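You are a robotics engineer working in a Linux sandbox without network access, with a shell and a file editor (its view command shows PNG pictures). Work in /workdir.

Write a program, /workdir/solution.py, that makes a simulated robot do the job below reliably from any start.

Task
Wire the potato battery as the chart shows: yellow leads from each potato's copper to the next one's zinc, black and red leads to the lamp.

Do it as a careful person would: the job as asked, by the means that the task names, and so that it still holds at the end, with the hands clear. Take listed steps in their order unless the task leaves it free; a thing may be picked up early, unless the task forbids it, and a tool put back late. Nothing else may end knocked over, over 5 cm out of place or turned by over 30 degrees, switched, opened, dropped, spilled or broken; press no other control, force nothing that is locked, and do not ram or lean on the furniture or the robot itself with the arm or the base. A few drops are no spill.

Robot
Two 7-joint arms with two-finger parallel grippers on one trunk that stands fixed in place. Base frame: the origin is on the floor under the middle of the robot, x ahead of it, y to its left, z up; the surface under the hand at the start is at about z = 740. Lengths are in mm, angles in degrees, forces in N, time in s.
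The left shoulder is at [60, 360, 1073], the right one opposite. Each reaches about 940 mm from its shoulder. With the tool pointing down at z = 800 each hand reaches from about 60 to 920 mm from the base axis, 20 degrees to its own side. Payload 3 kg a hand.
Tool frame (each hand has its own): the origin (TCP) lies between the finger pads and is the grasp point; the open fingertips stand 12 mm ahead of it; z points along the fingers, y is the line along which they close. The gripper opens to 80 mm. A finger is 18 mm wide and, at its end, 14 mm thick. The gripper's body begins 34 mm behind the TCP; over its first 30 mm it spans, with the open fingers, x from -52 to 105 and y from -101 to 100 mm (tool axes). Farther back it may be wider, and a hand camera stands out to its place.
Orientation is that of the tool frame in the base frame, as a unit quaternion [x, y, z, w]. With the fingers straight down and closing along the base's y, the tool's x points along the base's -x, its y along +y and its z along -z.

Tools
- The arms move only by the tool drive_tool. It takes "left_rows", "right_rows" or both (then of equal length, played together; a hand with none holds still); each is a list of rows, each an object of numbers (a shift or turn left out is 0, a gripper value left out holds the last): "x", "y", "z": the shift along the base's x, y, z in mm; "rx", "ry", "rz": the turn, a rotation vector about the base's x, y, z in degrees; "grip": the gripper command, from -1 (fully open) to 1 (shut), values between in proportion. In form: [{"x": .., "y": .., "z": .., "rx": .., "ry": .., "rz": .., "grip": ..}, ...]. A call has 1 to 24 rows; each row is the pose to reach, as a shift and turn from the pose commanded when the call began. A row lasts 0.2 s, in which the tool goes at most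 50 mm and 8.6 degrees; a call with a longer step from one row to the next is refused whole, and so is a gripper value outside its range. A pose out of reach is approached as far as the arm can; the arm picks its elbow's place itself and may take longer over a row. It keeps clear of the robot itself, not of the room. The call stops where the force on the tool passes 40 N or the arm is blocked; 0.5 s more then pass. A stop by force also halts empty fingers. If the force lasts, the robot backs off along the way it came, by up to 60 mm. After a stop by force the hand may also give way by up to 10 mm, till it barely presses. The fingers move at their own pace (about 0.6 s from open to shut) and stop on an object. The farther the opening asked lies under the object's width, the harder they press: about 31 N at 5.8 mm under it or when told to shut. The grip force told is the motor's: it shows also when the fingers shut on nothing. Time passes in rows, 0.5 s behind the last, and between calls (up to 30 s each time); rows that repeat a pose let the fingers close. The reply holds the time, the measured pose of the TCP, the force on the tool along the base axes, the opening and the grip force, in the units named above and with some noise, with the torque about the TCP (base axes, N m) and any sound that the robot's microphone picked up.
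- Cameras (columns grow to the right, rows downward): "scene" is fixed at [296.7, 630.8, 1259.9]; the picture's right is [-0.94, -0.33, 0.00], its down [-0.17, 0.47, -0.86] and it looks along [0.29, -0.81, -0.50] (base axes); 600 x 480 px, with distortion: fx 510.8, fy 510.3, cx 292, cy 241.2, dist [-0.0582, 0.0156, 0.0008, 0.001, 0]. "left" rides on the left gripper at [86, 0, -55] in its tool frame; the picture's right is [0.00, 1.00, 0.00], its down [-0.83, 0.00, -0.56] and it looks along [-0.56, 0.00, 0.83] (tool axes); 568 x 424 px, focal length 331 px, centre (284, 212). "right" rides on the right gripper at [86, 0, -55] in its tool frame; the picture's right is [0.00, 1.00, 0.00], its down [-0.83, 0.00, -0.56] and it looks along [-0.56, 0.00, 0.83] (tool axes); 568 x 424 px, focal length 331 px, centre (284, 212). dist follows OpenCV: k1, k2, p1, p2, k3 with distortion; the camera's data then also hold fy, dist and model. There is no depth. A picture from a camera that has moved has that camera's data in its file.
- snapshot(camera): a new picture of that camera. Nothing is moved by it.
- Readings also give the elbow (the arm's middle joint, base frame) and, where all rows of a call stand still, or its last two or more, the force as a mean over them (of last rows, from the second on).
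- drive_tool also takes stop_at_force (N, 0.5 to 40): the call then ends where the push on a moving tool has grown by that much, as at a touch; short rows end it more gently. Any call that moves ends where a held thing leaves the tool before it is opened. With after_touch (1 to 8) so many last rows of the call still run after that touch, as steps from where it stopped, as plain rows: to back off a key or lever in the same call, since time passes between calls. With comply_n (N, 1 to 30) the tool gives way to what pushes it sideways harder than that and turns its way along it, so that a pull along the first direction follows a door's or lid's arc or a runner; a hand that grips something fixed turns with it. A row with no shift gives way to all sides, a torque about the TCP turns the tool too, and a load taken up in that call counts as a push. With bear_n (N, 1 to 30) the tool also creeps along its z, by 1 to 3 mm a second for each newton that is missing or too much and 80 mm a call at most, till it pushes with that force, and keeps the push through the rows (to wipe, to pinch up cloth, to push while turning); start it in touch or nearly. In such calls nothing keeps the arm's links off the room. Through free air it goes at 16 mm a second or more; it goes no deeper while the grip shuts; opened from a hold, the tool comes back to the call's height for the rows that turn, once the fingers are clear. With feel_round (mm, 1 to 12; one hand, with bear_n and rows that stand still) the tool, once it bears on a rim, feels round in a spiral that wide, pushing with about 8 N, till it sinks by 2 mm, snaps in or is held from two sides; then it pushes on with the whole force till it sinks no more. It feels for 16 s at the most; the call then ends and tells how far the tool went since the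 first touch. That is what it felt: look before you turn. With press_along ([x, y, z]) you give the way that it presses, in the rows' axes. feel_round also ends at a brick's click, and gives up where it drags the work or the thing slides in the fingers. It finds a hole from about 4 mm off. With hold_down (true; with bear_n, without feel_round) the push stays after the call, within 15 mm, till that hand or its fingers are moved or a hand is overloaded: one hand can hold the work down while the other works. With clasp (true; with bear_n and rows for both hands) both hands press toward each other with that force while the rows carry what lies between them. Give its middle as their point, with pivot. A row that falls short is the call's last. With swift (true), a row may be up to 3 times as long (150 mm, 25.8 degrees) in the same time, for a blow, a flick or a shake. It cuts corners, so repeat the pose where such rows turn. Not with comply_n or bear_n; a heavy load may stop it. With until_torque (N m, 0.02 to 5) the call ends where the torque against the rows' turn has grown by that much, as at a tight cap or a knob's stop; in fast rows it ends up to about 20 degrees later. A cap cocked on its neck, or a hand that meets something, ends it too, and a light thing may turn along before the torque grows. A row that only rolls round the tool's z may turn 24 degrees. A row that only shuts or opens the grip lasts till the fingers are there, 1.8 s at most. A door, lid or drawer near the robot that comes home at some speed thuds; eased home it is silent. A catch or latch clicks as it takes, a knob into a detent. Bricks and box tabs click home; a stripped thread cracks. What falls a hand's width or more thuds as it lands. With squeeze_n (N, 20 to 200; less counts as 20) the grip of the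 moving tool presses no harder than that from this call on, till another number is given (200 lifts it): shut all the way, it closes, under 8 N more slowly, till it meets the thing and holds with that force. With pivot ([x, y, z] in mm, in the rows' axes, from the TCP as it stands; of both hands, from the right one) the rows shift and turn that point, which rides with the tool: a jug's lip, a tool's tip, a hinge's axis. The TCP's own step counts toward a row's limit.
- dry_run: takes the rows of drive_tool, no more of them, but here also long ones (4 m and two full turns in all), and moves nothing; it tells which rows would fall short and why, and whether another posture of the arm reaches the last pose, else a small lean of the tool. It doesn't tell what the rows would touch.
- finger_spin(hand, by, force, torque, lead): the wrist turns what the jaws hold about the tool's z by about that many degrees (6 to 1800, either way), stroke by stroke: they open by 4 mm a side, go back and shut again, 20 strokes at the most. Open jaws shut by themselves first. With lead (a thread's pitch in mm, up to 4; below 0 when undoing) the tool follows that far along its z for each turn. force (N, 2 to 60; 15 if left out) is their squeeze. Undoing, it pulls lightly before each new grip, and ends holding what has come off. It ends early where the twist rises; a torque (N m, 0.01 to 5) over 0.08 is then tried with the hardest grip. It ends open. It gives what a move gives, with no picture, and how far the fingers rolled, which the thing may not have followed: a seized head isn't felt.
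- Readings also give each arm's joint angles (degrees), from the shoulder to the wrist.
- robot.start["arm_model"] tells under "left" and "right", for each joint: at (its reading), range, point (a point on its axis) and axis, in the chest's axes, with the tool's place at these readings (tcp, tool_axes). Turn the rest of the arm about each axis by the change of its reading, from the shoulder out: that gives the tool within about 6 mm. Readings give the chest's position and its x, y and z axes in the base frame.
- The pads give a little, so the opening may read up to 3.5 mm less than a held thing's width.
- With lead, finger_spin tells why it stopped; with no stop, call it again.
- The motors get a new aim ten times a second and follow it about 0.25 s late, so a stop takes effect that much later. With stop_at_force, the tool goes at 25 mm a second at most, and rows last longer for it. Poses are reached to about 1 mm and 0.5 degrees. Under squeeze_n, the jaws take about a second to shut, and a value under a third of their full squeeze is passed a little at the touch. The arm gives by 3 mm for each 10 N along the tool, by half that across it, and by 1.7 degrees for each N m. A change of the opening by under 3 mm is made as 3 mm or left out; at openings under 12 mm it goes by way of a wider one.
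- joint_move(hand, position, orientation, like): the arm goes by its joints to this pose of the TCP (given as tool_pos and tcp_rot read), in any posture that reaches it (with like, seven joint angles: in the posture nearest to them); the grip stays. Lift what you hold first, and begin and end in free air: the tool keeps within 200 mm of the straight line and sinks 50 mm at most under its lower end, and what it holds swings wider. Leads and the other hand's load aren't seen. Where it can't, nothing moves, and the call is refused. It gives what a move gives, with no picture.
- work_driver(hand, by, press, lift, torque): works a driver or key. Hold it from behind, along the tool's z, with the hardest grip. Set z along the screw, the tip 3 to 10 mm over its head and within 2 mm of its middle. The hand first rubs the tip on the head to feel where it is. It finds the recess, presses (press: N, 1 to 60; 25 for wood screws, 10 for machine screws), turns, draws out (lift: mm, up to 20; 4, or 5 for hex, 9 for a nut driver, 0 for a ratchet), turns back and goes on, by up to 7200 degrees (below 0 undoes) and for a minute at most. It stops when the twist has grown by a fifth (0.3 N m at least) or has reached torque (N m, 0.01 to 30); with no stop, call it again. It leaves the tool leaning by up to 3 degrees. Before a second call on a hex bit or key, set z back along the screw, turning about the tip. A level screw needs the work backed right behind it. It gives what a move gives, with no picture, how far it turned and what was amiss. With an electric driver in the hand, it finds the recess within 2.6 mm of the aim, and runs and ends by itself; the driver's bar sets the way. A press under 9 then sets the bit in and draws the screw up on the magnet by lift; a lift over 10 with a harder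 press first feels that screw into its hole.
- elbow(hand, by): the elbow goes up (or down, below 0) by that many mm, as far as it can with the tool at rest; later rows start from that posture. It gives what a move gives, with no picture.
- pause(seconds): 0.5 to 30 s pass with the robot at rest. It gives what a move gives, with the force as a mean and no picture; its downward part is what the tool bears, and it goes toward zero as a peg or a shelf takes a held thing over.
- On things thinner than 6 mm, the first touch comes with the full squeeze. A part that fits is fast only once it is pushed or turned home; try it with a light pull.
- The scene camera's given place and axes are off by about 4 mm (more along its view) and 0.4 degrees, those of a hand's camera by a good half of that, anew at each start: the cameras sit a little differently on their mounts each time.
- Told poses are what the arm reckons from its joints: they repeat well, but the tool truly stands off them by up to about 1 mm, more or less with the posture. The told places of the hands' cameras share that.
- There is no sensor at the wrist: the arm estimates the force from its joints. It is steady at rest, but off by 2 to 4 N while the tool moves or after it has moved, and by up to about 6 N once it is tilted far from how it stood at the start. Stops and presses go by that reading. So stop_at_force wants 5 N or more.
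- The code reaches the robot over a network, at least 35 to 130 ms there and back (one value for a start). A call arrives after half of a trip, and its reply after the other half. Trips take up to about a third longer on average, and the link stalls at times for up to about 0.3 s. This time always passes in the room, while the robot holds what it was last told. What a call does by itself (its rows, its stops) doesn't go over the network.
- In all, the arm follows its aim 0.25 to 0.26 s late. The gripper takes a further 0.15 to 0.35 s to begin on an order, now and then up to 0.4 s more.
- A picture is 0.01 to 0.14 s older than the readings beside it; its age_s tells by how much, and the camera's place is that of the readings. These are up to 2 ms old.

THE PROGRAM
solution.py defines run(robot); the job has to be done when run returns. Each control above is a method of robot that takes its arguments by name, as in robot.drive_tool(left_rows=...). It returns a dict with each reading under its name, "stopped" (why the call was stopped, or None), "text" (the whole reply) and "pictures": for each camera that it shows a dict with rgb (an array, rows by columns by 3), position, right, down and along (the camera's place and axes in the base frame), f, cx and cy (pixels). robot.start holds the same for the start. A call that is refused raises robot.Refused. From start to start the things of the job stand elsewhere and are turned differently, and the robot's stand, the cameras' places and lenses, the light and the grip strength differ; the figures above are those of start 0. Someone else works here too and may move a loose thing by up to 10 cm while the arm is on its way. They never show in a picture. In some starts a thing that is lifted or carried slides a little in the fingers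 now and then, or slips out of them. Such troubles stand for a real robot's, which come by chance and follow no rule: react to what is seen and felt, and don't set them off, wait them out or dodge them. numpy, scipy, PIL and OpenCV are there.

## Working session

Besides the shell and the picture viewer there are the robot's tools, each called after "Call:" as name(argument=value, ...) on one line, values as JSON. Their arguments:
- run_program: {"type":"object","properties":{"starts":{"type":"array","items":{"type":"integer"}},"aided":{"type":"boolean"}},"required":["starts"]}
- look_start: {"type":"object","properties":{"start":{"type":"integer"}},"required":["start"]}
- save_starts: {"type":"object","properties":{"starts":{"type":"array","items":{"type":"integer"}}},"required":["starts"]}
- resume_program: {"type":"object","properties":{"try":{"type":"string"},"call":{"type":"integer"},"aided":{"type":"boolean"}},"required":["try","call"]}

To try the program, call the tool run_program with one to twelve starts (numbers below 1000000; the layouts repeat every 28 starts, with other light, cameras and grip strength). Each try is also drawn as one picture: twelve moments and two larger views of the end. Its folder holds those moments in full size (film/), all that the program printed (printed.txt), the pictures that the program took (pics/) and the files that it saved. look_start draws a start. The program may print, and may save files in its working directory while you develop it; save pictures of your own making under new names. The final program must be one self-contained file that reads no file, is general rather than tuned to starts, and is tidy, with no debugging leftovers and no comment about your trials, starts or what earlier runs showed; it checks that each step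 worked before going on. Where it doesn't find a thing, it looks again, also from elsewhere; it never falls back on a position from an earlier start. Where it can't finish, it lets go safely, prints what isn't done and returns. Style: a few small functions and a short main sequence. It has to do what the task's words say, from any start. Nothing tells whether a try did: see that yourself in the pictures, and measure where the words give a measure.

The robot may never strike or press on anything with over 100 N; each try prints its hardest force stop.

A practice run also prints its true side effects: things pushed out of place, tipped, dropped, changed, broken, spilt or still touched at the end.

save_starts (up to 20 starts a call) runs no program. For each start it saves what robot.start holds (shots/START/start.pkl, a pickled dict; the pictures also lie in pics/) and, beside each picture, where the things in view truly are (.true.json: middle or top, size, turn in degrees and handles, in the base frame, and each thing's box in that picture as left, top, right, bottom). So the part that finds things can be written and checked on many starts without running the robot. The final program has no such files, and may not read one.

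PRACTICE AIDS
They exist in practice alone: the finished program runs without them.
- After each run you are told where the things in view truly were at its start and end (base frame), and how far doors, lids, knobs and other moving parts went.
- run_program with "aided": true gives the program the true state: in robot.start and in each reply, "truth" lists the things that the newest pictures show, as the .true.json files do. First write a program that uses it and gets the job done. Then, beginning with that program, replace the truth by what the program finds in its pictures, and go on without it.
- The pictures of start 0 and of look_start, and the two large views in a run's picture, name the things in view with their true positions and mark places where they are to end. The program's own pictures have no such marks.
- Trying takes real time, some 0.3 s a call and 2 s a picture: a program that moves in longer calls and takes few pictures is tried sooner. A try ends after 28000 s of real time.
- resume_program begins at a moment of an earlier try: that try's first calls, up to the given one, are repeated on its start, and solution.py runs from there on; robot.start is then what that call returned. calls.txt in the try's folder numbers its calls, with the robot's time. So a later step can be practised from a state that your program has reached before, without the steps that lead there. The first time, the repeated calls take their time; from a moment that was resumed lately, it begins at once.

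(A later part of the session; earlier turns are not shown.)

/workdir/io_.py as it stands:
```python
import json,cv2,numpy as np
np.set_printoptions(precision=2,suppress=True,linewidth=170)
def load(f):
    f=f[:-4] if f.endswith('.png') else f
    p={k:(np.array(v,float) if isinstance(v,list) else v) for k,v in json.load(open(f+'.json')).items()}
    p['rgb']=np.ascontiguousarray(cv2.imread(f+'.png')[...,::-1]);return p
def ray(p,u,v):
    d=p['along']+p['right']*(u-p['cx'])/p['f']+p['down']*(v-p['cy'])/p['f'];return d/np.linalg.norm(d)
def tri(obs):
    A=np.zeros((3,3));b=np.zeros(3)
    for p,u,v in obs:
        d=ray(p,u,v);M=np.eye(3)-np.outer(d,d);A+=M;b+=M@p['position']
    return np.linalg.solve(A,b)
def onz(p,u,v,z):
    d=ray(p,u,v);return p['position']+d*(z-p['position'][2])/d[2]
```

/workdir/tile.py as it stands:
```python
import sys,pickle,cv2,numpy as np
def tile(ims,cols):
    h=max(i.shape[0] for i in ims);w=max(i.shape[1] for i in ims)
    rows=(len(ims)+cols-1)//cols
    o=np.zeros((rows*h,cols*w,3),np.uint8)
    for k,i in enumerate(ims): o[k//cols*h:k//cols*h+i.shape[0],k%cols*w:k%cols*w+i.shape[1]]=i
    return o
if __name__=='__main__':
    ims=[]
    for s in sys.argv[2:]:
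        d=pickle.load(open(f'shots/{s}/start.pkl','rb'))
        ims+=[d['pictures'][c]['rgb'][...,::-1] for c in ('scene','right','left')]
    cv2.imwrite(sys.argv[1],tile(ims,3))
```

Call:
run_program(starts=[1,4,6,7,9,12,14,18,20,26])

```text
start 1: the program ran to its end; ended at 49 s after 41 calls; force stops 0; side effects: none; picture: runs/011_start1/film.png
truly, at the start (base frame, mm): black lead middle [423.0, 71.0, 745.0]; black lamp plug middle [419.0, -84.0, 746.0], turned -19.0 degrees; zinc nail plug middle [405.0, 164.0, 747.0], turned -161.0 degrees; red lead middle [552.0, 102.0, 765.0]; red lamp plug middle [687.0, 98.0, 746.0], turned 29.0 degrees; copper strip plug middle [407.0, 88.0, 748.0], turned 93.0 degrees; yellow lead middle [569.0, 132.0, 759.0]; copper strip plug middle [675.0, 174.0, 747.0], turned 137.0 degrees; zinc nail plug middle [459.0, 68.0, 748.0], turned -76.0 degrees; yellow lead middle [409.0, -419.0, 760.0]; copper strip plug middle [422.0, -455.0, 747.0], turned -92.0 degrees; zinc nail plug middle [390.0, -350.0, 746.0], turned -67.0 degrees; yellow lead middle [400.0, -199.0, 755.0]; copper strip plug middle [402.0, -223.0, 746.0], turned -143.0 degrees; zinc nail plug middle [400.0, -141.0, 746.0], turned 117.0 degrees; yellow lead middle [567.0, -327.0, 764.0]
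truly, at the end (base frame, mm): black lead middle [423.0, 71.0, 745.0]; black lamp plug middle [419.0, -84.0, 746.0], turned -19.0 degrees; zinc nail plug middle [405.0, 164.0, 747.0], turned -161.0 degrees; red lead middle [552.0, 102.0, 765.0]; red lamp plug middle [687.0, 98.0, 746.0], turned 29.0 degrees; copper strip plug middle [407.0, 88.0, 748.0], turned 93.0 degrees; yellow lead middle [569.0, 132.0, 759.0]; copper strip plug middle [675.0, 174.0, 747.0], turned 137.0 degrees; zinc nail plug middle [459.0, 68.0, 748.0], turned -76.0 degrees; yellow lead middle [409.0, -419.0, 760.0]; copper strip plug middle [422.0, -455.0, 747.0], turned -92.0 degrees; zinc nail plug middle [390.0, -350.0, 746.0], turned -67.0 degrees; yellow lead middle [400.0, -199.0, 755.0]; copper strip plug middle [402.0, -223.0, 746.0], turned -143.0 degrees; zinc nail plug middle [400.0, -141.0, 746.0], turned 117.0 degrees; yellow lead middle [567.0, -327.0, 764.0]
board [ 558. -168.  740.]

start 4: the program ran to its end; ended at 50 s after 41 calls; force stops 0; side effects: none; picture: runs/011_start4/film.png
truly, at the start (base frame, mm): black lead middle [514.0, 302.0, 744.0]; black lamp plug middle [488.0, 267.0, 746.0], turned -29.0 degrees; zinc nail plug middle [538.0, 271.0, 746.0], turned -107.0 degrees; red lead middle [503.0, 229.0, 756.0]; red lamp plug middle [488.0, 233.0, 747.0], turned -66.0 degrees; copper strip plug middle [431.0, 168.0, 746.0], turned 130.0 degrees; yellow lead middle [710.0, 279.0, 744.0]; copper strip plug middle [790.0, 269.0, 746.0], turned 40.0 degrees; zinc nail plug middle [777.0, 203.0, 746.0], turned -120.0 degrees; yellow lead middle [439.0, -280.0, 760.0]; copper strip plug middle [453.0, -210.0, 747.0], turned -47.0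 degrees; zinc nail plug middle [461.0, -348.0, 746.0], turned 138.0 degrees; yellow lead middle [431.0, -32.0, 748.0]; copper strip plug middle [459.0, 61.0, 747.0], turned -135.0 degrees; zinc nail plug middle [436.0, -111.0, 749.0], turned -129.0 degrees; yellow lead middle [682.0, -266.0, 776.0]
truly, at the end (base frame, mm): black lead middle [514.0, 302.0, 744.0]; black lamp plug middle [488.0, 267.0, 746.0], turned -29.0 degrees; zinc nail plug middle [538.0, 271.0, 746.0], turned -107.0 degrees; red lead middle [503.0, 229.0, 756.0]; red lamp plug middle [488.0, 233.0, 747.0], turned -66.0 degrees; copper strip plug middle [431.0, 168.0, 746.0], turned 130.0 degrees; yellow lead middle [710.0, 279.0, 744.0]; copper strip plug middle [790.0, 269.0, 746.0], turned 40.0 degrees; zinc nail plug middle [777.0, 203.0, 746.0], turned -120.0 degrees; yellow lead middle [439.0, -280.0, 760.0]; copper strip plug middle [453.0, -210.0, 747.0], turned -47.0 degrees; zinc nail plug middle [461.0, -348.0, 746.0], turned 138.0 degrees; yellow lead middle [431.0, -32.0, 748.0]; copper strip plug middle [459.0, 61.0, 747.0], turned -135.0 degrees; zinc nail plug middle [436.0, -111.0, 749.0], turned -129.0 degrees; yellow lead middle [682.0, -266.0, 776.0]
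board [602. -72. 740.]

start 6: the program ran to its end; ended at 52 s after 41 calls; force stops 0; side effects: none; picture: runs/011_start6/film.png
truly, at the start (base frame, mm): black lead middle [466.0, 142.0, 745.0]; black lamp plug middle [442.0, 46.0, 746.0], turned -48.0 degrees; zinc nail plug middle [579.0, 119.0, 746.0], turned 49.0 degrees; red lead middle [467.0, -71.0, 743.0]; red lamp plug middle [442.0, -179.0, 746.0], turned -150.0 degrees; copper strip plug middle [480.0, 26.0, 746.0], turned -6.0 degrees; yellow lead middle [780.0, 117.0, 745.0]; copper strip plug middle [785.0, 122.0, 746.0], turned 66.0 degrees; zinc nail plug middle [821.0, 81.0, 746.0], turned -32.0 degrees; yellow lead middle [468.0, -438.0, 764.0]; copper strip plug middle [457.0, -361.0, 746.0], turned -45.0 degrees; zinc nail plug middle [461.0, -498.0, 746.0], turned 134.0 degrees; yellow lead middle [427.0, -362.0, 745.0]; copper strip plug middle [423.0, -241.0, 746.0], turned 145.0 degrees; zinc nail plug middle [437.0, -529.0, 746.0], turned -144.0 degrees; yellow lead middle [445.0, -322.0, 754.0]
truly, at the end (base frame, mm): black lead middle [466.0, 142.0, 745.0]; black lamp plug middle [442.0, 46.0, 746.0], turned -48.0 degrees; zinc nail plug middle [579.0, 119.0, 746.0], turned 49.0 degrees; red lead middle [467.0, -71.0, 743.0]; red lamp plug middle [442.0, -179.0, 746.0], turned -150.0 degrees; copper strip plug middle [480.0, 26.0, 746.0], turned -6.0 degrees; yellow lead middle [780.0, 117.0, 745.0]; copper strip plug middle [785.0, 122.0, 746.0], turned 66.0 degrees; zinc nail plug middle [821.0, 81.0, 746.0], turned -32.0 degrees; yellow lead middle [468.0, -438.0, 764.0]; copper strip plug middle [457.0, -361.0, 746.0], turned -45.0 degrees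; zinc nail plug middle [461.0, -498.0, 746.0], turned 134.0 degrees; yellow lead middle [427.0, -362.0, 745.0]; copper strip plug middle [423.0, -241.0, 746.0], turned 145.0 degrees; zinc nail plug middle [437.0, -529.0, 746.0], turned -144.0 degrees; yellow lead middle [445.0, -322.0, 754.0]
board [ 606. -216.  740.]
SHORT 129 57 left t 21.4 None [668.5, -73.6, 960.8] F [0.9, 0.8, 0.1] w 80.0 0.0 q [33.1, 68.4, 0.5, 23.7, 7.1, 101.9, 30.0] ['left hand out of reach, approached as far as the arm can: row 1 (row 1: the arm is stretched; short by 8.0 mm and 3.0 degrees)']

start 7: the program ran to its end; ended at 47 s after 41 calls; force stops 0; side effects: none; picture: runs/011_start7/film.png
truly, at the start (base frame, mm): black lead middle [399.0, 199.0, 751.0]; black lamp plug middle [383.0, 175.0, 746.0], turned -103.0 degrees; zinc nail plug middle [427.0, 167.0, 746.0], turned -34.0 degrees; red lead middle [534.0, 205.0, 749.0]; red lamp plug middle [479.0, 172.0, 746.0], turned 64.0 degrees; copper strip plug middle [517.0, 169.0, 746.0], turned -128.0 degrees; yellow lead middle [656.0, 143.0, 750.0]; copper strip plug middle [597.0, 159.0, 746.0], turned 151.0 degrees; zinc nail plug middle [677.0, 113.0, 746.0], turned -144.0 degrees; yellow lead middle [390.0, -415.0, 766.0]; copper strip plug middle [371.0, -453.0, 746.0], turned -99.0 degrees; zinc nail plug middle [354.0, -344.0, 746.0], turned 101.0 degrees; yellow lead middle [402.0, -312.0, 771.0]; copper strip plug middle [357.0, -276.0, 746.0], turned -21.0 degrees; zinc nail plug middle [378.0, -340.0, 755.0], turned -29.0 degrees; yellow lead middle [456.0, -268.0, 774.0]
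truly, at the end (base frame, mm): black lead middle [399.0, 199.0, 751.0]; black lamp plug middle [383.0, 175.0, 746.0], turned -103.0 degrees; zinc nail plug middle [427.0, 167.0, 746.0], turned -34.0 degrees; red lead middle [534.0, 205.0, 749.0]; red lamp plug middle [479.0, 172.0, 746.0], turned 64.0 degrees; copper strip plug middle [517.0, 169.0, 746.0], turned -128.0 degrees; yellow lead middle [656.0, 143.0, 750.0]; zinc nail plug middle [677.0, 113.0, 746.0], turned -144.0 degrees; yellow lead middle [390.0, -415.0, 766.0]; copper strip plug middle [371.0, -453.0, 746.0], turned -99.0 degrees; zinc nail plug middle [354.0, -344.0, 746.0], turned 101.0 degrees; yellow lead middle [402.0, -312.0, 771.0]; copper strip plug middle [357.0, -276.0, 746.0], turned -21.0 degrees; zinc nail plug middle [378.0, -340.0, 755.0], turned -29.0 degrees; yellow lead middle [456.0, -268.0, 774.0]; copper strip plug middle [480.0, -347.0, 746.0], turned -117.0 degrees
board [ 504. -170.  740.]

start 9: the program ran to its end; ended at 45 s after 41 calls; force stops 0; side effects: none; picture: runs/011_start9/film.png
truly, at the start (base frame, mm): red lead middle [602.0, 247.0, 751.0]; red lamp plug middle [646.0, 240.0, 746.0], turned 3.0 degrees; copper strip plug middle [681.0, 308.0, 746.0], turned -28.0 degrees; yellow lead middle [380.0, 133.0, 755.0]; yellow lead middle [469.0, -246.0, 751.0]; copper strip plug middle [363.0, -211.0, 746.0], turned -62.0 degrees; zinc nail plug middle [571.0, -246.0, 746.0], turned 63.0 degrees; yellow lead middle [486.0, -228.0, 763.0]; copper strip plug middle [634.0, -216.0, 747.0], turned -109.0 degrees; zinc nail plug middle [328.0, -234.0, 746.0], turned 30.0 degrees; yellow lead middle [514.0, -379.0, 755.0]; copper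 strip plug middle [480.0, -347.0, 746.0], turned -75.0 degrees; zinc nail plug middle [523.0, -350.0, 746.0], turned 161.0 degrees; yellow lead middle [684.0, -362.0, 755.0]; copper strip plug middle [700.0, -318.0, 746.0], turned 41.0 degrees; zinc nail plug middle [720.0, -372.0, 746.0], turned 47.0 degrees
truly, at the end (base frame, mm): black lead middle [357.0, 179.0, 749.0]; black lamp plug middle [325.0, 125.0, 746.0], turned -128.0 degrees; zinc nail plug middle [357.0, 148.0, 749.0], turned -115.0 degrees; red lead middle [602.0, 247.0, 751.0]; red lamp plug middle [646.0, 240.0, 746.0], turned 3.0 degrees; copper strip plug middle [681.0, 308.0, 746.0], turned -28.0 degrees; yellow lead middle [380.0, 133.0, 755.0]; copper strip plug middle [313.0, 61.0, 746.0], turned -126.0 degrees; yellow lead middle [469.0, -246.0, 751.0]; copper strip plug middle [363.0, -211.0, 746.0], turned -62.0 degrees; zinc nail plug middle [571.0, -246.0, 746.0], turned 63.0 degrees; yellow lead middle [486.0, -228.0, 763.0]; copper strip plug middle [634.0, -216.0, 747.0], turned -109.0 degrees; zinc nail plug middle [328.0, -234.0, 746.0], turned 30.0 degrees; yellow lead middle [514.0, -379.0, 755.0]; copper strip plug middle [480.0, -347.0, 746.0], turned -75.0 degrees
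board [508. -74. 740.]

start 12: the program ran to its end; ended at 46 s after 41 calls; force stops 0; side effects: none; picture: runs/011_start12/film.png
truly, at the start (base frame, mm): black lead middle [526.0, 274.0, 746.0]; black lamp plug middle [654.0, 252.0, 746.0], turned -34.0 degrees; zinc nail plug middle [347.0, 283.0, 746.0], turned -108.0 degrees; red lead middle [459.0, 312.0, 751.0]; red lamp plug middle [426.0, 269.0, 746.0], turned 56.0 degrees; copper strip plug middle [472.0, 279.0, 746.0], turned -76.0 degrees; yellow lead middle [594.0, 138.0, 752.0]; copper strip plug middle [579.0, 190.0, 746.0], turned 3.0 degrees; zinc nail plug middle [596.0, 0.0, 746.0], turned -15.0 degrees; yellow lead middle [582.0, -132.0, 760.0]; copper strip plug middle [579.0, -139.0, 746.0], turned 174.0 degrees; zinc nail plug middle [580.0, -50.0, 746.0], turned -131.0 degrees; yellow lead middle [391.0, -358.0, 755.0]; copper strip plug middle [355.0, -351.0, 746.0], turned 180.0 degrees; zinc nail plug middle [392.0, -349.0, 746.0], turned 152.0 degrees; yellow lead middle [310.0, -299.0, 759.0]
truly, at the end (base frame, mm): black lead middle [526.0, 274.0, 746.0]; black lamp plug middle [654.0, 252.0, 746.0], turned -34.0 degrees; zinc nail plug middle [347.0, 283.0, 746.0], turned -108.0 degrees; red lead middle [459.0, 312.0, 751.0]; red lamp plug middle [426.0, 269.0, 746.0], turned 56.0 degrees; copper strip plug middle [472.0, 279.0, 746.0], turned -76.0 degrees; yellow lead middle [594.0, 138.0, 752.0]; copper strip plug middle [579.0, 190.0, 746.0], turned 3.0 degrees; zinc nail plug middle [596.0, 0.0, 746.0], turned -15.0 degrees; yellow lead middle [582.0, -132.0, 760.0]; copper strip plug middle [579.0, -139.0, 746.0], turned 174.0 degrees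; zinc nail plug middle [580.0, -50.0, 746.0], turned -131.0 degrees; yellow lead middle [391.0, -358.0, 755.0]; copper strip plug middle [355.0, -351.0, 746.0], turned 180.0 degrees; zinc nail plug middle [392.0, -349.0, 746.0], turned 152.0 degrees; yellow lead middle [310.0, -299.0, 759.0]
board [454. -74. 740.]

start 14: the program ran to its end; ended at 40 s after 41 calls; force stops 0; side effects: none; picture: runs/011_start14/film.png
truly, at the start (base frame, mm): black lead middle [332.0, 288.0, 743.0]; black lamp plug middle [289.0, 241.0, 746.0], turned -74.0 degrees; zinc nail plug middle [388.0, 272.0, 746.0], turned -108.0 degrees; red lead middle [353.0, 210.0, 761.0]; red lamp plug middle [307.0, 82.0, 746.0], turned -35.0 degrees; copper strip plug middle [318.0, 309.0, 747.0], turned 73.0 degrees; yellow lead middle [456.0, 162.0, 769.0]; copper strip plug middle [302.0, 203.0, 748.0], turned 151.0 degrees; zinc nail plug middle [591.0, 109.0, 748.0], turned -7.0 degrees; yellow lead middle [359.0, -355.0, 768.0]; zinc nail plug middle [353.0, -289.0, 775.0], turned -94.0 degrees; yellow lead middle [311.0, -143.0, 754.0]; copper strip plug middle [301.0, -165.0, 746.0], turned 47.0 degrees; zinc nail plug middle [324.0, -53.0, 746.0], turned -47.0 degrees; yellow lead middle [405.0, -305.0, 759.0]; copper strip plug middle [495.0, -244.0, 746.0], turned 68.0 degrees
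truly, at the end (base frame, mm): black lead middle [332.0, 288.0, 743.0]; black lamp plug middle [289.0, 241.0, 746.0], turned -74.0 degrees; zinc nail plug middle [388.0, 272.0, 746.0], turned -108.0 degrees; red lead middle [353.0, 210.0, 761.0]; red lamp plug middle [307.0, 82.0, 746.0], turned -35.0 degrees; copper strip plug middle [318.0, 309.0, 747.0], turned 73.0 degrees; yellow lead middle [456.0, 162.0, 769.0]; copper strip plug middle [302.0, 203.0, 748.0], turned 151.0 degrees; zinc nail plug middle [591.0, 109.0, 748.0], turned -7.0 degrees; yellow lead middle [359.0, -355.0, 768.0]; copper strip plug middle [283.0, -375.0, 746.0], turned -131.0 degrees; zinc nail plug middle [353.0, -289.0, 775.0], turned -94.0 degrees; yellow lead middle [311.0, -143.0, 754.0]; copper strip plug middle [301.0, -165.0, 746.0], turned 47.0 degrees; zinc nail plug middle [324.0, -53.0, 746.0], turned -47.0 degrees; yellow lead middle [405.0, -305.0, 759.0]
board [458. -72. 740.]

start 18: the program ran to its end; ended at 53 s after 41 calls; force stops 0; side effects: none; picture: runs/011_start18/film.png
truly, at the start (base frame, mm): black lead middle [453.0, 144.0, 752.0]; black lamp plug middle [434.0, 131.0, 746.0], turned -173.0 degrees; zinc nail plug middle [428.0, 174.0, 746.0], turned 105.0 degrees; red lead middle [664.0, -17.0, 757.0]; red lamp plug middle [769.0, 55.0, 746.0], turned -35.0 degrees; copper strip plug middle [691.0, -100.0, 747.0], turned -33.0 degrees; yellow lead middle [548.0, 104.0, 754.0]; copper strip plug middle [694.0, 170.0, 746.0], turned -125.0 degrees; zinc nail plug middle [408.0, 41.0, 746.0], turned -124.0 degrees; yellow lead middle [535.0, -355.0, 764.0]; copper strip plug middle [685.0, -314.0, 746.0], turned 1.0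 degrees; zinc nail plug middle [388.0, -376.0, 746.0], turned -165.0 degrees; yellow lead middle [393.0, -233.0, 754.0]; copper strip plug middle [381.0, -188.0, 746.0], turned 153.0 degrees; zinc nail plug middle [398.0, -286.0, 746.0], turned -61.0 degrees; yellow lead middle [417.0, -298.0, 755.0]
truly, at the end (base frame, mm): black lead middle [453.0, 144.0, 752.0]; black lamp plug middle [434.0, 131.0, 746.0], turned -173.0 degrees; zinc nail plug middle [428.0, 174.0, 746.0], turned 105.0 degrees; red lead middle [664.0, -17.0, 757.0]; red lamp plug middle [769.0, 55.0, 746.0], turned -35.0 degrees; copper strip plug middle [691.0, -100.0, 747.0], turned -33.0 degrees; yellow lead middle [548.0, 104.0, 754.0]; copper strip plug middle [694.0, 170.0, 746.0], turned -125.0 degrees; zinc nail plug middle [408.0, 41.0, 746.0], turned -124.0 degrees; yellow lead middle [535.0, -355.0, 764.0]; copper strip plug middle [685.0, -314.0, 746.0], turned 1.0 degrees; zinc nail plug middle [388.0, -376.0, 746.0], turned -165.0 degrees; yellow lead middle [393.0, -233.0, 754.0]; copper strip plug middle [381.0, -188.0, 746.0], turned 153.0 degrees; zinc nail plug middle [398.0, -286.0, 746.0], turned -61.0 degrees; yellow lead middle [417.0, -298.0, 755.0]
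board [ 554. -220.  740.]
SHORT 51 22 left t 21.6 None [576.4, -143.2, 945.2] F [1.2, 1.4, 0.8] w 80.0 0.0 q [42.9, 67.7, 3.6, 26.7, -1.8, 106.6, 6.8] ['left hand out of reach, approached as far as the arm can: row 6 (row 6: the arm is stretched; short by 17.0 mm and 7.0 degrees)']

start 20: the program ran to its end; ended at 50 s after 41 calls; force stops 0; side effects: none; picture: runs/011_start20/film.png
truly, at the start (base frame, mm): black lead middle [363.0, -62.0, 745.0]; black lamp plug middle [365.0, -84.0, 746.0], turned -17.0 degrees; zinc nail plug middle [324.0, -52.0, 746.0], turned 165.0 degrees; red lead middle [583.0, 110.0, 767.0]; red lamp plug middle [647.0, 46.0, 746.0], turned -28.0 degrees; copper strip plug middle [507.0, 65.0, 775.0], turned -94.0 degrees; yellow lead middle [384.0, 35.0, 758.0]; copper strip plug middle [333.0, 21.0, 746.0], turned 167.0 degrees; zinc nail plug middle [402.0, 15.0, 746.0], turned -95.0 degrees; yellow lead middle [405.0, -442.0, 765.0]; copper strip plug middle [311.0, -462.0, 746.0], turned 172.0 degrees; zinc nail plug middle [529.0, -397.0, 746.0], turned 84.0 degrees; yellow lead middle [352.0, -286.0, 751.0]; copper strip plug middle [325.0, -199.0, 746.0], turned -144.0 degrees; zinc nail plug middle [351.0, -296.0, 748.0], turned 38.0 degrees; yellow lead middle [697.0, -481.0, 755.0]
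truly, at the end (base frame, mm): black lead middle [363.0, -62.0, 745.0]; black lamp plug middle [365.0, -84.0, 746.0], turned -17.0 degrees; zinc nail plug middle [324.0, -52.0, 746.0], turned 165.0 degrees; red lead middle [583.0, 110.0, 767.0]; red lamp plug middle [647.0, 46.0, 746.0], turned -28.0 degrees; copper strip plug middle [507.0, 65.0, 775.0], turned -94.0 degrees; yellow lead middle [384.0, 35.0, 758.0]; copper strip plug middle [333.0, 21.0, 746.0], turned 167.0 degrees; zinc nail plug middle [402.0, 15.0, 746.0], turned -95.0 degrees; yellow lead middle [405.0, -442.0, 765.0]; copper strip plug middle [311.0, -462.0, 746.0], turned 172.0 degrees; zinc nail plug middle [529.0, -397.0, 746.0], turned 84.0 degrees; yellow lead middle [352.0, -286.0, 751.0]; copper strip plug middle [325.0, -199.0, 746.0], turned -144.0 degrees; zinc nail plug middle [351.0, -296.0, 748.0], turned 38.0 degrees; yellow lead middle [697.0, -481.0, 755.0]
board [ 504. -220.  740.]

start 26: the program ran to its end; ended at 48 s after 41 calls; force stops 0; side effects: none; picture: runs/011_start26/film.png
truly, at the start (base frame, mm): black lead middle [538.0, 286.0, 749.0]; black lamp plug middle [536.0, 269.0, 747.0], turned -45.0 degrees; zinc nail plug middle [579.0, 266.0, 746.0], turned -16.0 degrees; red lead middle [529.0, 209.0, 758.0]; red lamp plug middle [519.0, 184.0, 746.0], turned 166.0 degrees; copper strip plug middle [493.0, 133.0, 747.0], turned -118.0 degrees; yellow lead middle [740.0, 296.0, 746.0]; copper strip plug middle [694.0, 278.0, 746.0], turned -124.0 degrees; zinc nail plug middle [738.0, 267.0, 746.0], turned 166.0 degrees; yellow lead middle [487.0, -212.0, 756.0]; copper strip plug middle [487.0, -107.0, 746.0], turned 168.0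 degrees; zinc nail plug middle [503.0, -219.0, 746.0], turned -18.0 degrees; yellow lead middle [540.0, -235.0, 773.0]; copper strip plug middle [488.0, -171.0, 746.0], turned -127.0 degrees; zinc nail plug middle [635.0, -285.0, 775.0], turned -90.0 degrees; yellow lead middle [524.0, -292.0, 759.0]
truly, at the end (base frame, mm): black lead middle [538.0, 286.0, 749.0]; black lamp plug middle [536.0, 269.0, 747.0], turned -45.0 degrees; zinc nail plug middle [579.0, 266.0, 746.0], turned -16.0 degrees; red lead middle [529.0, 209.0, 758.0]; red lamp plug middle [519.0, 184.0, 746.0], turned 166.0 degrees; copper strip plug middle [493.0, 133.0, 747.0], turned -118.0 degrees; yellow lead middle [740.0, 296.0, 746.0]; copper strip plug middle [694.0, 278.0, 746.0], turned -124.0 degrees; yellow lead middle [487.0, -212.0, 756.0]; copper strip plug middle [487.0, -107.0, 746.0], turned 168.0 degrees; zinc nail plug middle [503.0, -219.0, 746.0], turned -18.0 degrees; yellow lead middle [540.0, -235.0, 773.0]; copper strip plug middle [488.0, -171.0, 746.0], turned -127.0 degrees; zinc nail plug middle [635.0, -285.0, 775.0], turned -90.0 degrees; yellow lead middle [524.0, -292.0, 759.0]; copper strip plug middle [498.0, -251.0, 746.0], turned -56.0 degrees
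board [654. -84. 740.]
```

```bash
cd /workdir
mkdir -p src; cat > src/10_base.py <<'E'
"""Wire the potato battery.

Each lead is lifted off the table, its plugs are passed from hand to hand until one
hand holds them along their axis, and they are pushed into their holes under sight.
Lengths are in mm; poses are (position, rotation matrix) in the base frame.
"""
import cv2
import numpy as np
from scipy import ndimage, optimize
from scipy.spatial import cKDTree
from scipy.spatial.transform import Rotation

X, Y, Z = np.eye(3)
HANDS = ("left", "right")
SIDE = {"left": 1, "right": -1}
OTHER = {"left": "right", "right": "left"}
CAMERA_AT, CAMERA_PITCH = np.array([86.0, 0.0, -55.0]), 34.0


class Setback(Exception):
    """A step did not work out; the lead in work is begun anew."""


# ---------------------------------------------------------------- geometry

def unit(v):
    v = np.asarray(v, float)
    return v / (np.linalg.norm(v, axis=-1, keepdims=True) + 1e-12)


def turn(axis, degrees):
    return Rotation.from_rotvec(unit(axis) * np.radians(degrees)).as_matrix()


def rotvec(R):
    return np.degrees(Rotation.from_matrix(R).as_rotvec())


def angle(a, b):
    return np.degrees(np.arccos(np.clip(unit(a) @ unit(b), -1, 1)))


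def frame(z, x):
    """Tool axes with the fingers along z and the camera's side towards x."""
    z = unit(z)
    x = unit(x - z * (x @ z))
    return np.column_stack([x, np.cross(z, x), z])


def viewpoint(eye, target, up):
    """The tool pose that puts the hand's camera at eye, looking at target."""
    R = frame(target - eye, up) @ turn(Y, CAMERA_PITCH)
    return eye - R @ CAMERA_AT, R


def grid(xs, ys, z):
    return np.stack(np.broadcast_arrays(xs[:, None], ys[None, :], float(z)), -1)


def sample(image, uv, nearest=False):
    """The image's values at the pixels uv (any shape); zero outside."""
    flat = np.asarray(uv, np.float32).reshape(-1, 2)
    count = len(flat)
    flat = np.resize(flat, (count // 1024 + 1, 1024, 2))
    out = cv2.remap(image, flat, None, cv2.INTER_NEAREST if nearest else cv2.INTER_LINEAR)
    return out.reshape((-1,) + image.shape[2:])[:count].reshape(uv.shape[:-1] + image.shape[2:])


class Picture:
    """A picture of a hand's camera, with the camera's place corrected by its calibration."""

    def __init__(self, data, hand, correction=np.zeros(6), white=np.ones(3)):
        self.hand, self.raw = hand, data["rgb"].astype(np.float32)
        self.f, self.centre = data["f"], np.array([data["cx"], data["cy"]]) - 0.5
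        self.told = np.array(data["position"]), np.column_stack([data["right"], data["down"], data["along"]])
        self.correct(correction)
        self.balance(white)

    def correct(self, correction):
        eye, axes = self.told
        self.eye = eye + axes @ correction[:3]
        self.axes = axes @ Rotation.from_rotvec(np.radians(correction[3:])).as_matrix()

    def balance(self, white):
        self.log = np.log(self.raw / white.astype(np.float32) + 10)

    def project(self, points):
        local = (points - self.eye) @ self.axes
        return self.f * local[..., :2] / np.maximum(local[..., 2:], 1.0) + self.centre

    def ray(self, uv):
        xy = (np.asarray(uv, float) - self.centre) / self.f
        return unit(np.concatenate([xy, np.ones_like(xy[..., :1])], -1) @ self.axes.T)

    def on_level(self, uv, z):
        ray = self.ray(uv)
        return self.eye + ray * (z - self.eye[2]) / ray[..., 2:]

    def lookup(self, image, points):
        return sample(image, self.project(points))
E
cat > t_cal.py <<'E'
exec(open('src/10_base.py').read())
from io_ import load
import glob,sys
HOLES=np.array([[r*45,y+k,0] for r in(-1,1) for y in (98,0,-98) for k in (20,-20)],float)
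def find_hole(pic,at,reach):
    t=np.arange(-reach-7,reach+7.1,.5)
    G=grid(t+at[0],t+at[1],at[2]);P=pic.lookup(pic.log,G)
    if P.min()<=0: return None
    med=np.median(P.reshape(-1,3),0)
    if med[1]-med[2]<.15 or med[0]-med[1]>.25: return None
    d=P-med
    w=np.maximum(-d.mean(2)/.5,(d[...,2]-d[...,1])/(med[1]-med[2]))
    L,n=ndimage.label(w>.55)
    for i in range(1,n+1):
        m=L==i
        if 30<m.sum()<260 and not(m[[0,-1]].any() or m[:,[0,-1]].any()):
            m=ndimage.binary_dilation(m,iterations=2);ww=np.clip(w-.3,0,.5)*m
            c=(G*ww[...,None]).sum((0,1))/ww.sum()
            if np.linalg.norm(c-at)<reach: return pic.project(c)
for run in sorted(glob.glob('runs/01[01]_start*')):
    B=np.array(open(run+'/printed.txt').readline().split('[')[1].split(']')[0].split(),float);B[2]=789
    pics=[Picture(load(f),'left' if 'left' in f else 'right') for f in sorted(glob.glob(run+'/pics/*.png')) if '000_' not in f]
    H=HOLES+B;x=np.r_[np.zeros(14),H.ravel()]
    for reach in (11,4):
        obs=[(p,k,uv) for p in pics for k in range(12) if (uv:=find_hole(p,x[14:].reshape(-1,3)[k],reach)) is not None]
        def res(x):
            for p in pics: p.correct(x[:6] if p.hand=='left' else x[6:12])
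            H=x[14:].reshape(-1,3)
            return np.r_[np.concatenate([(p.project(H[k])-p.centre)*(1+x[12+(p.hand=='right')]*0)+p.centre-uv for p,k,uv in obs]),x[:14]*np.r_[[.05,.05,.05,.5,.5,.5]*2,1,1]]
        r=optimize.least_squares(res,x,loss='soft_l1',f_scale=.7);x=r.x;res(x)
    H=x[14:].reshape(-1,3);c=H.mean(0);u=(H[[0,6]]-H[[5,11]]).sum(0);yaw=-np.degrees(np.arctan2(u[0],u[1]))
    loc=(H-c)@turn(Z,yaw)
    print(run[5:],len(obs),'rms %.2f'%np.sqrt(np.mean(r.fun**2)),c,'yaw %.2f'%yaw,'dev',np.abs(loc-HOLES).max(0),x[:12].round(1))
E
python3 t_cal.py
```

```text
010_start0 163 rms 0.46 [ 605.6  -172.67  787.23] yaw 0.21 dev [0.21 0.26 0.38] [ 2.3  1.9 -1.5 -0.  -0.2 -0.4 -1.  -0.9  6.8  0.  -0.1 -0.2]
010_start5 158 rms 0.40 [ 554.34 -122.14  787.06] yaw -0.21 dev [0.13 0.2  0.58] [ 0.5  3.1  0.1 -0.   0.1  0.3 -0.5 -1.2  0.8  0.  -0.1  0.1]
011_start1 172 rms 0.34 [ 555.02 -171.12  787.11] yaw -0.01 dev [0.11 0.23 0.4 ] [ 0.2 -3.2  0.3  0.1 -0.1  0.  -1.1 -0.9  4.5  0.1 -0.2  0.1]
011_start12 161 rms 0.63 [454.18 -72.72 788.26] yaw -0.13 dev [0.19 0.49 0.51] [ 0.3  0.9 -5.3 -0.   0.1  0.1  0.2  0.7 -0.3 -0.1 -0.1  0.2]
011_start14 169 rms 0.37 [455.91 -70.74 787.48] yaw 0.15 dev [0.16 0.29 0.31] [ 2.2 -1.4 -0.4 -0.1 -0.2 -0.4 -1.2  0.2 -0.5  0.   0.  -0.1]
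011_start18 172 rms 0.25 [ 555.3  -222.37  787.95] yaw 0.01 dev [0.06 0.1  0.28] [ 0.7  1.2  0.3  0.1 -0.  -0.  -0.3  0.2 -4.6  0.  -0.   0. ]
011_start20 170 rms 0.39 [ 505.5  -222.8   787.29] yaw 0.07 dev [0.17 0.26 0.24] [-1.3 -0.4 -0.4 -0.1 -0.1 -0.1 -0.3  1.6  6.  -0.1 -0.1  0.2]
011_start26 155 rms 0.51 [655.94 -81.97 787.78] yaw -2.22 dev [0.18 0.27 0.41] [ 1.8  1.  -2.9  0.2  0.   0.6  1.  -1.2 -2.8 -0.1 -0.1  0.3]
011_start4 170 rms 0.31 [604.76 -70.73 786.63] yaw 0.00 dev [0.13 0.2  0.26] [ 1.8  1.3 -3.1  0.  -0.   0.1  1.9  0.9  1.7 -0.2 -0.2 -0. ]
011_start6 164 rms 0.47 [ 604.23 -221.46  787.34] yaw -0.16 dev [0.14 0.15 0.3 ] [-1.5  2.3 -4.8  0.2  0.1  0.4 -1.2 -3.  -0.3 -0.1 -0.2 -0.1]
011_start7 171 rms 0.37 [ 504.41 -172.53  787.28] yaw -0.14 dev [0.07 0.14 0.38] [-0.4  0.9 -5.5  0.3 -0.1  0.3  0.   0.1  1.7 -0.4 -0.1  0. ]
011_start9 165 rms 0.48 [505.68 -72.73 787.13] yaw 0.08 dev [0.18 0.43 0.34] [ 1.2  1.6  1.6 -0.2  0.  -0.1  1.4 -0.6 -2.   0.2 -0.2 -0.3]
```

```bash
cd /workdir; python3 - <<'E'
s=open('t_cal.py').read()
s=s.replace("(p.project(H[k])-p.centre)*(1+x[12+(p.hand=='right')]*0)+p.centre-uv","(lambda d:d*(1+x[12+(p.hand=='right')]/100+x[-2+(p.hand=='right')]/100*(d@d)/p.f**2))(p.project(H[k])-p.centre)+p.centre-uv")
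s=s.replace("x=np.r_[np.zeros(14),H.ravel()]","x=np.r_[np.zeros(14),H.ravel(),0,0]").replace("x[14:].reshape","x[14:50].reshape").replace("x[:12].round(1))","x[:14].round(1),x[-2:].round(1))").replace("*2,1,1]","*2,.1,.1]").replace(",'dev',np.abs(loc-HOLES).max(0)","")
open('t_cal2.py','w').write(s)
E
python3 t_cal2.py; python3 - <<'E'
import cv2
from tile import tile
def crop(f,x,y,w,h,s):
    i=cv2.resize(cv2.imread(f)[y:y+h,x:x+w],None,fx=s,fy=s,interpolation=cv2.INTER_CUBIC)
    for a in range((x//20+1)*20,x+w,20): cv2.putText(i,str(a),((a-x)*s,10),0,.35,(0,255,0)); i[12:20,(a-x)*s]=(0,255,0)
    for a in range((y//20+1)*20,y+h,20): cv2.putText(i,str(a),(8,(a-y)*s),0,.35,(0,255,0)); i[(a-y)*s,:8]=(0,255,0)
    return i
cv2.imwrite('view/a.png',tile([crop('runs/006_start0/pics/004_left.png',120,100,280,170,3),crop('runs/009_start0/pics/053_left.png',150,220,280,200,3),crop('runs/005_start0/pics/006_left.png',150,80,280,170,3),crop('runs/006_start0/pics/002_left.png',150,100,280,170,3)],2))
E
```

```text
010_start0 162 rms 0.44 [ 605.6  -172.68  787.25] yaw 0.22 [ 2.2  2.1 -0.6  0.  -0.1 -0.4 -0.8 -0.8  8.2  0.1 -0.1 -0.2 -0.4 -0.5] [ 0.3 -0.4]
010_start5 158 rms 0.40 [ 554.34 -122.13  787.06] yaw -0.21 [ 0.4  3.1  0.5 -0.   0.1  0.3 -0.7 -1.2 -0.  -0.  -0.1  0.1 -0.1  0.3] [-0.2  0.2]
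011_start1 172 rms 0.34 [ 555.02 -171.13  787.06] yaw -0.01 [ 0.2 -3.2  0.1  0.1 -0.1  0.  -1.2 -1.1  3.3  0.  -0.2  0.1  0.1  0.5] [-0.1  0.1]
011_start12 161 rms 0.63 [454.16 -72.71 788.42] yaw -0.13 [-0.3  0.8 -3.  -0.1  0.3  0.1  0.3  0.7  0.1 -0.1 -0.1  0.2 -0.9 -0.2] [-0.2 -0.1]
011_start14 170 rms 0.36 [455.92 -70.73 787.45] yaw 0.15 [ 2.2 -1.4 -0.1 -0.1 -0.2 -0.4 -1.4  0.1 -1.8 -0.   0.  -0.  -0.1  0.6] [ 0.1 -0.1]
011_start18 172 rms 0.24 [ 555.3  -222.37  787.94] yaw 0.01 [ 0.5  1.2  0.7  0.1  0.  -0.  -0.4  0.2 -5.7  0.  -0.   0.  -0.1  0.4] [-0.2  0.2]
011_start20 170 rms 0.39 [ 505.5  -222.8   787.33] yaw 0.07 [-1.5 -0.3  0.5 -0.1 -0.1 -0.1 -0.3  1.6  6.2 -0.1 -0.1  0.2 -0.4 -0. ] [ 0.1 -0.1]
011_start26 156 rms 0.51 [655.93 -81.97 787.78] yaw -2.22 [ 1.8  0.9 -3.7  0.1  0.   0.6  1.  -1.1 -2.4 -0.1 -0.1  0.3  0.4 -0.2] [-0.1  0. ]
011_start4 169 rms 0.30 [604.77 -70.72 786.57] yaw 0.00 [ 2.1  1.  -4.5 -0.  -0.1  0.1  1.6  0.7  0.  -0.3 -0.2 -0.   0.6  0.7] [-0.1  0.2]
011_start6 166 rms 0.47 [ 604.24 -221.46  787.33] yaw -0.17 [-1.3  2.1 -5.8  0.2  0.   0.4 -1.2 -3.  -0.3 -0.1 -0.2 -0.1  0.5  0. ] [-0.2 -0. ]
011_start7 171 rms 0.36 [ 504.41 -172.52  787.31] yaw -0.14 [-0.8  0.9 -4.1  0.3 -0.   0.3 -0.1  0.   0.7 -0.4 -0.   0.  -0.6  0.3] [0.  0.1]
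011_start9 166 rms 0.48 [505.68 -72.73 787.09] yaw 0.08 [ 1.1  1.6  2.1 -0.2  0.  -0.1  1.3 -0.6 -2.6  0.2 -0.2 -0.3 -0.1  0.3] [-0.2 -0.1]
```

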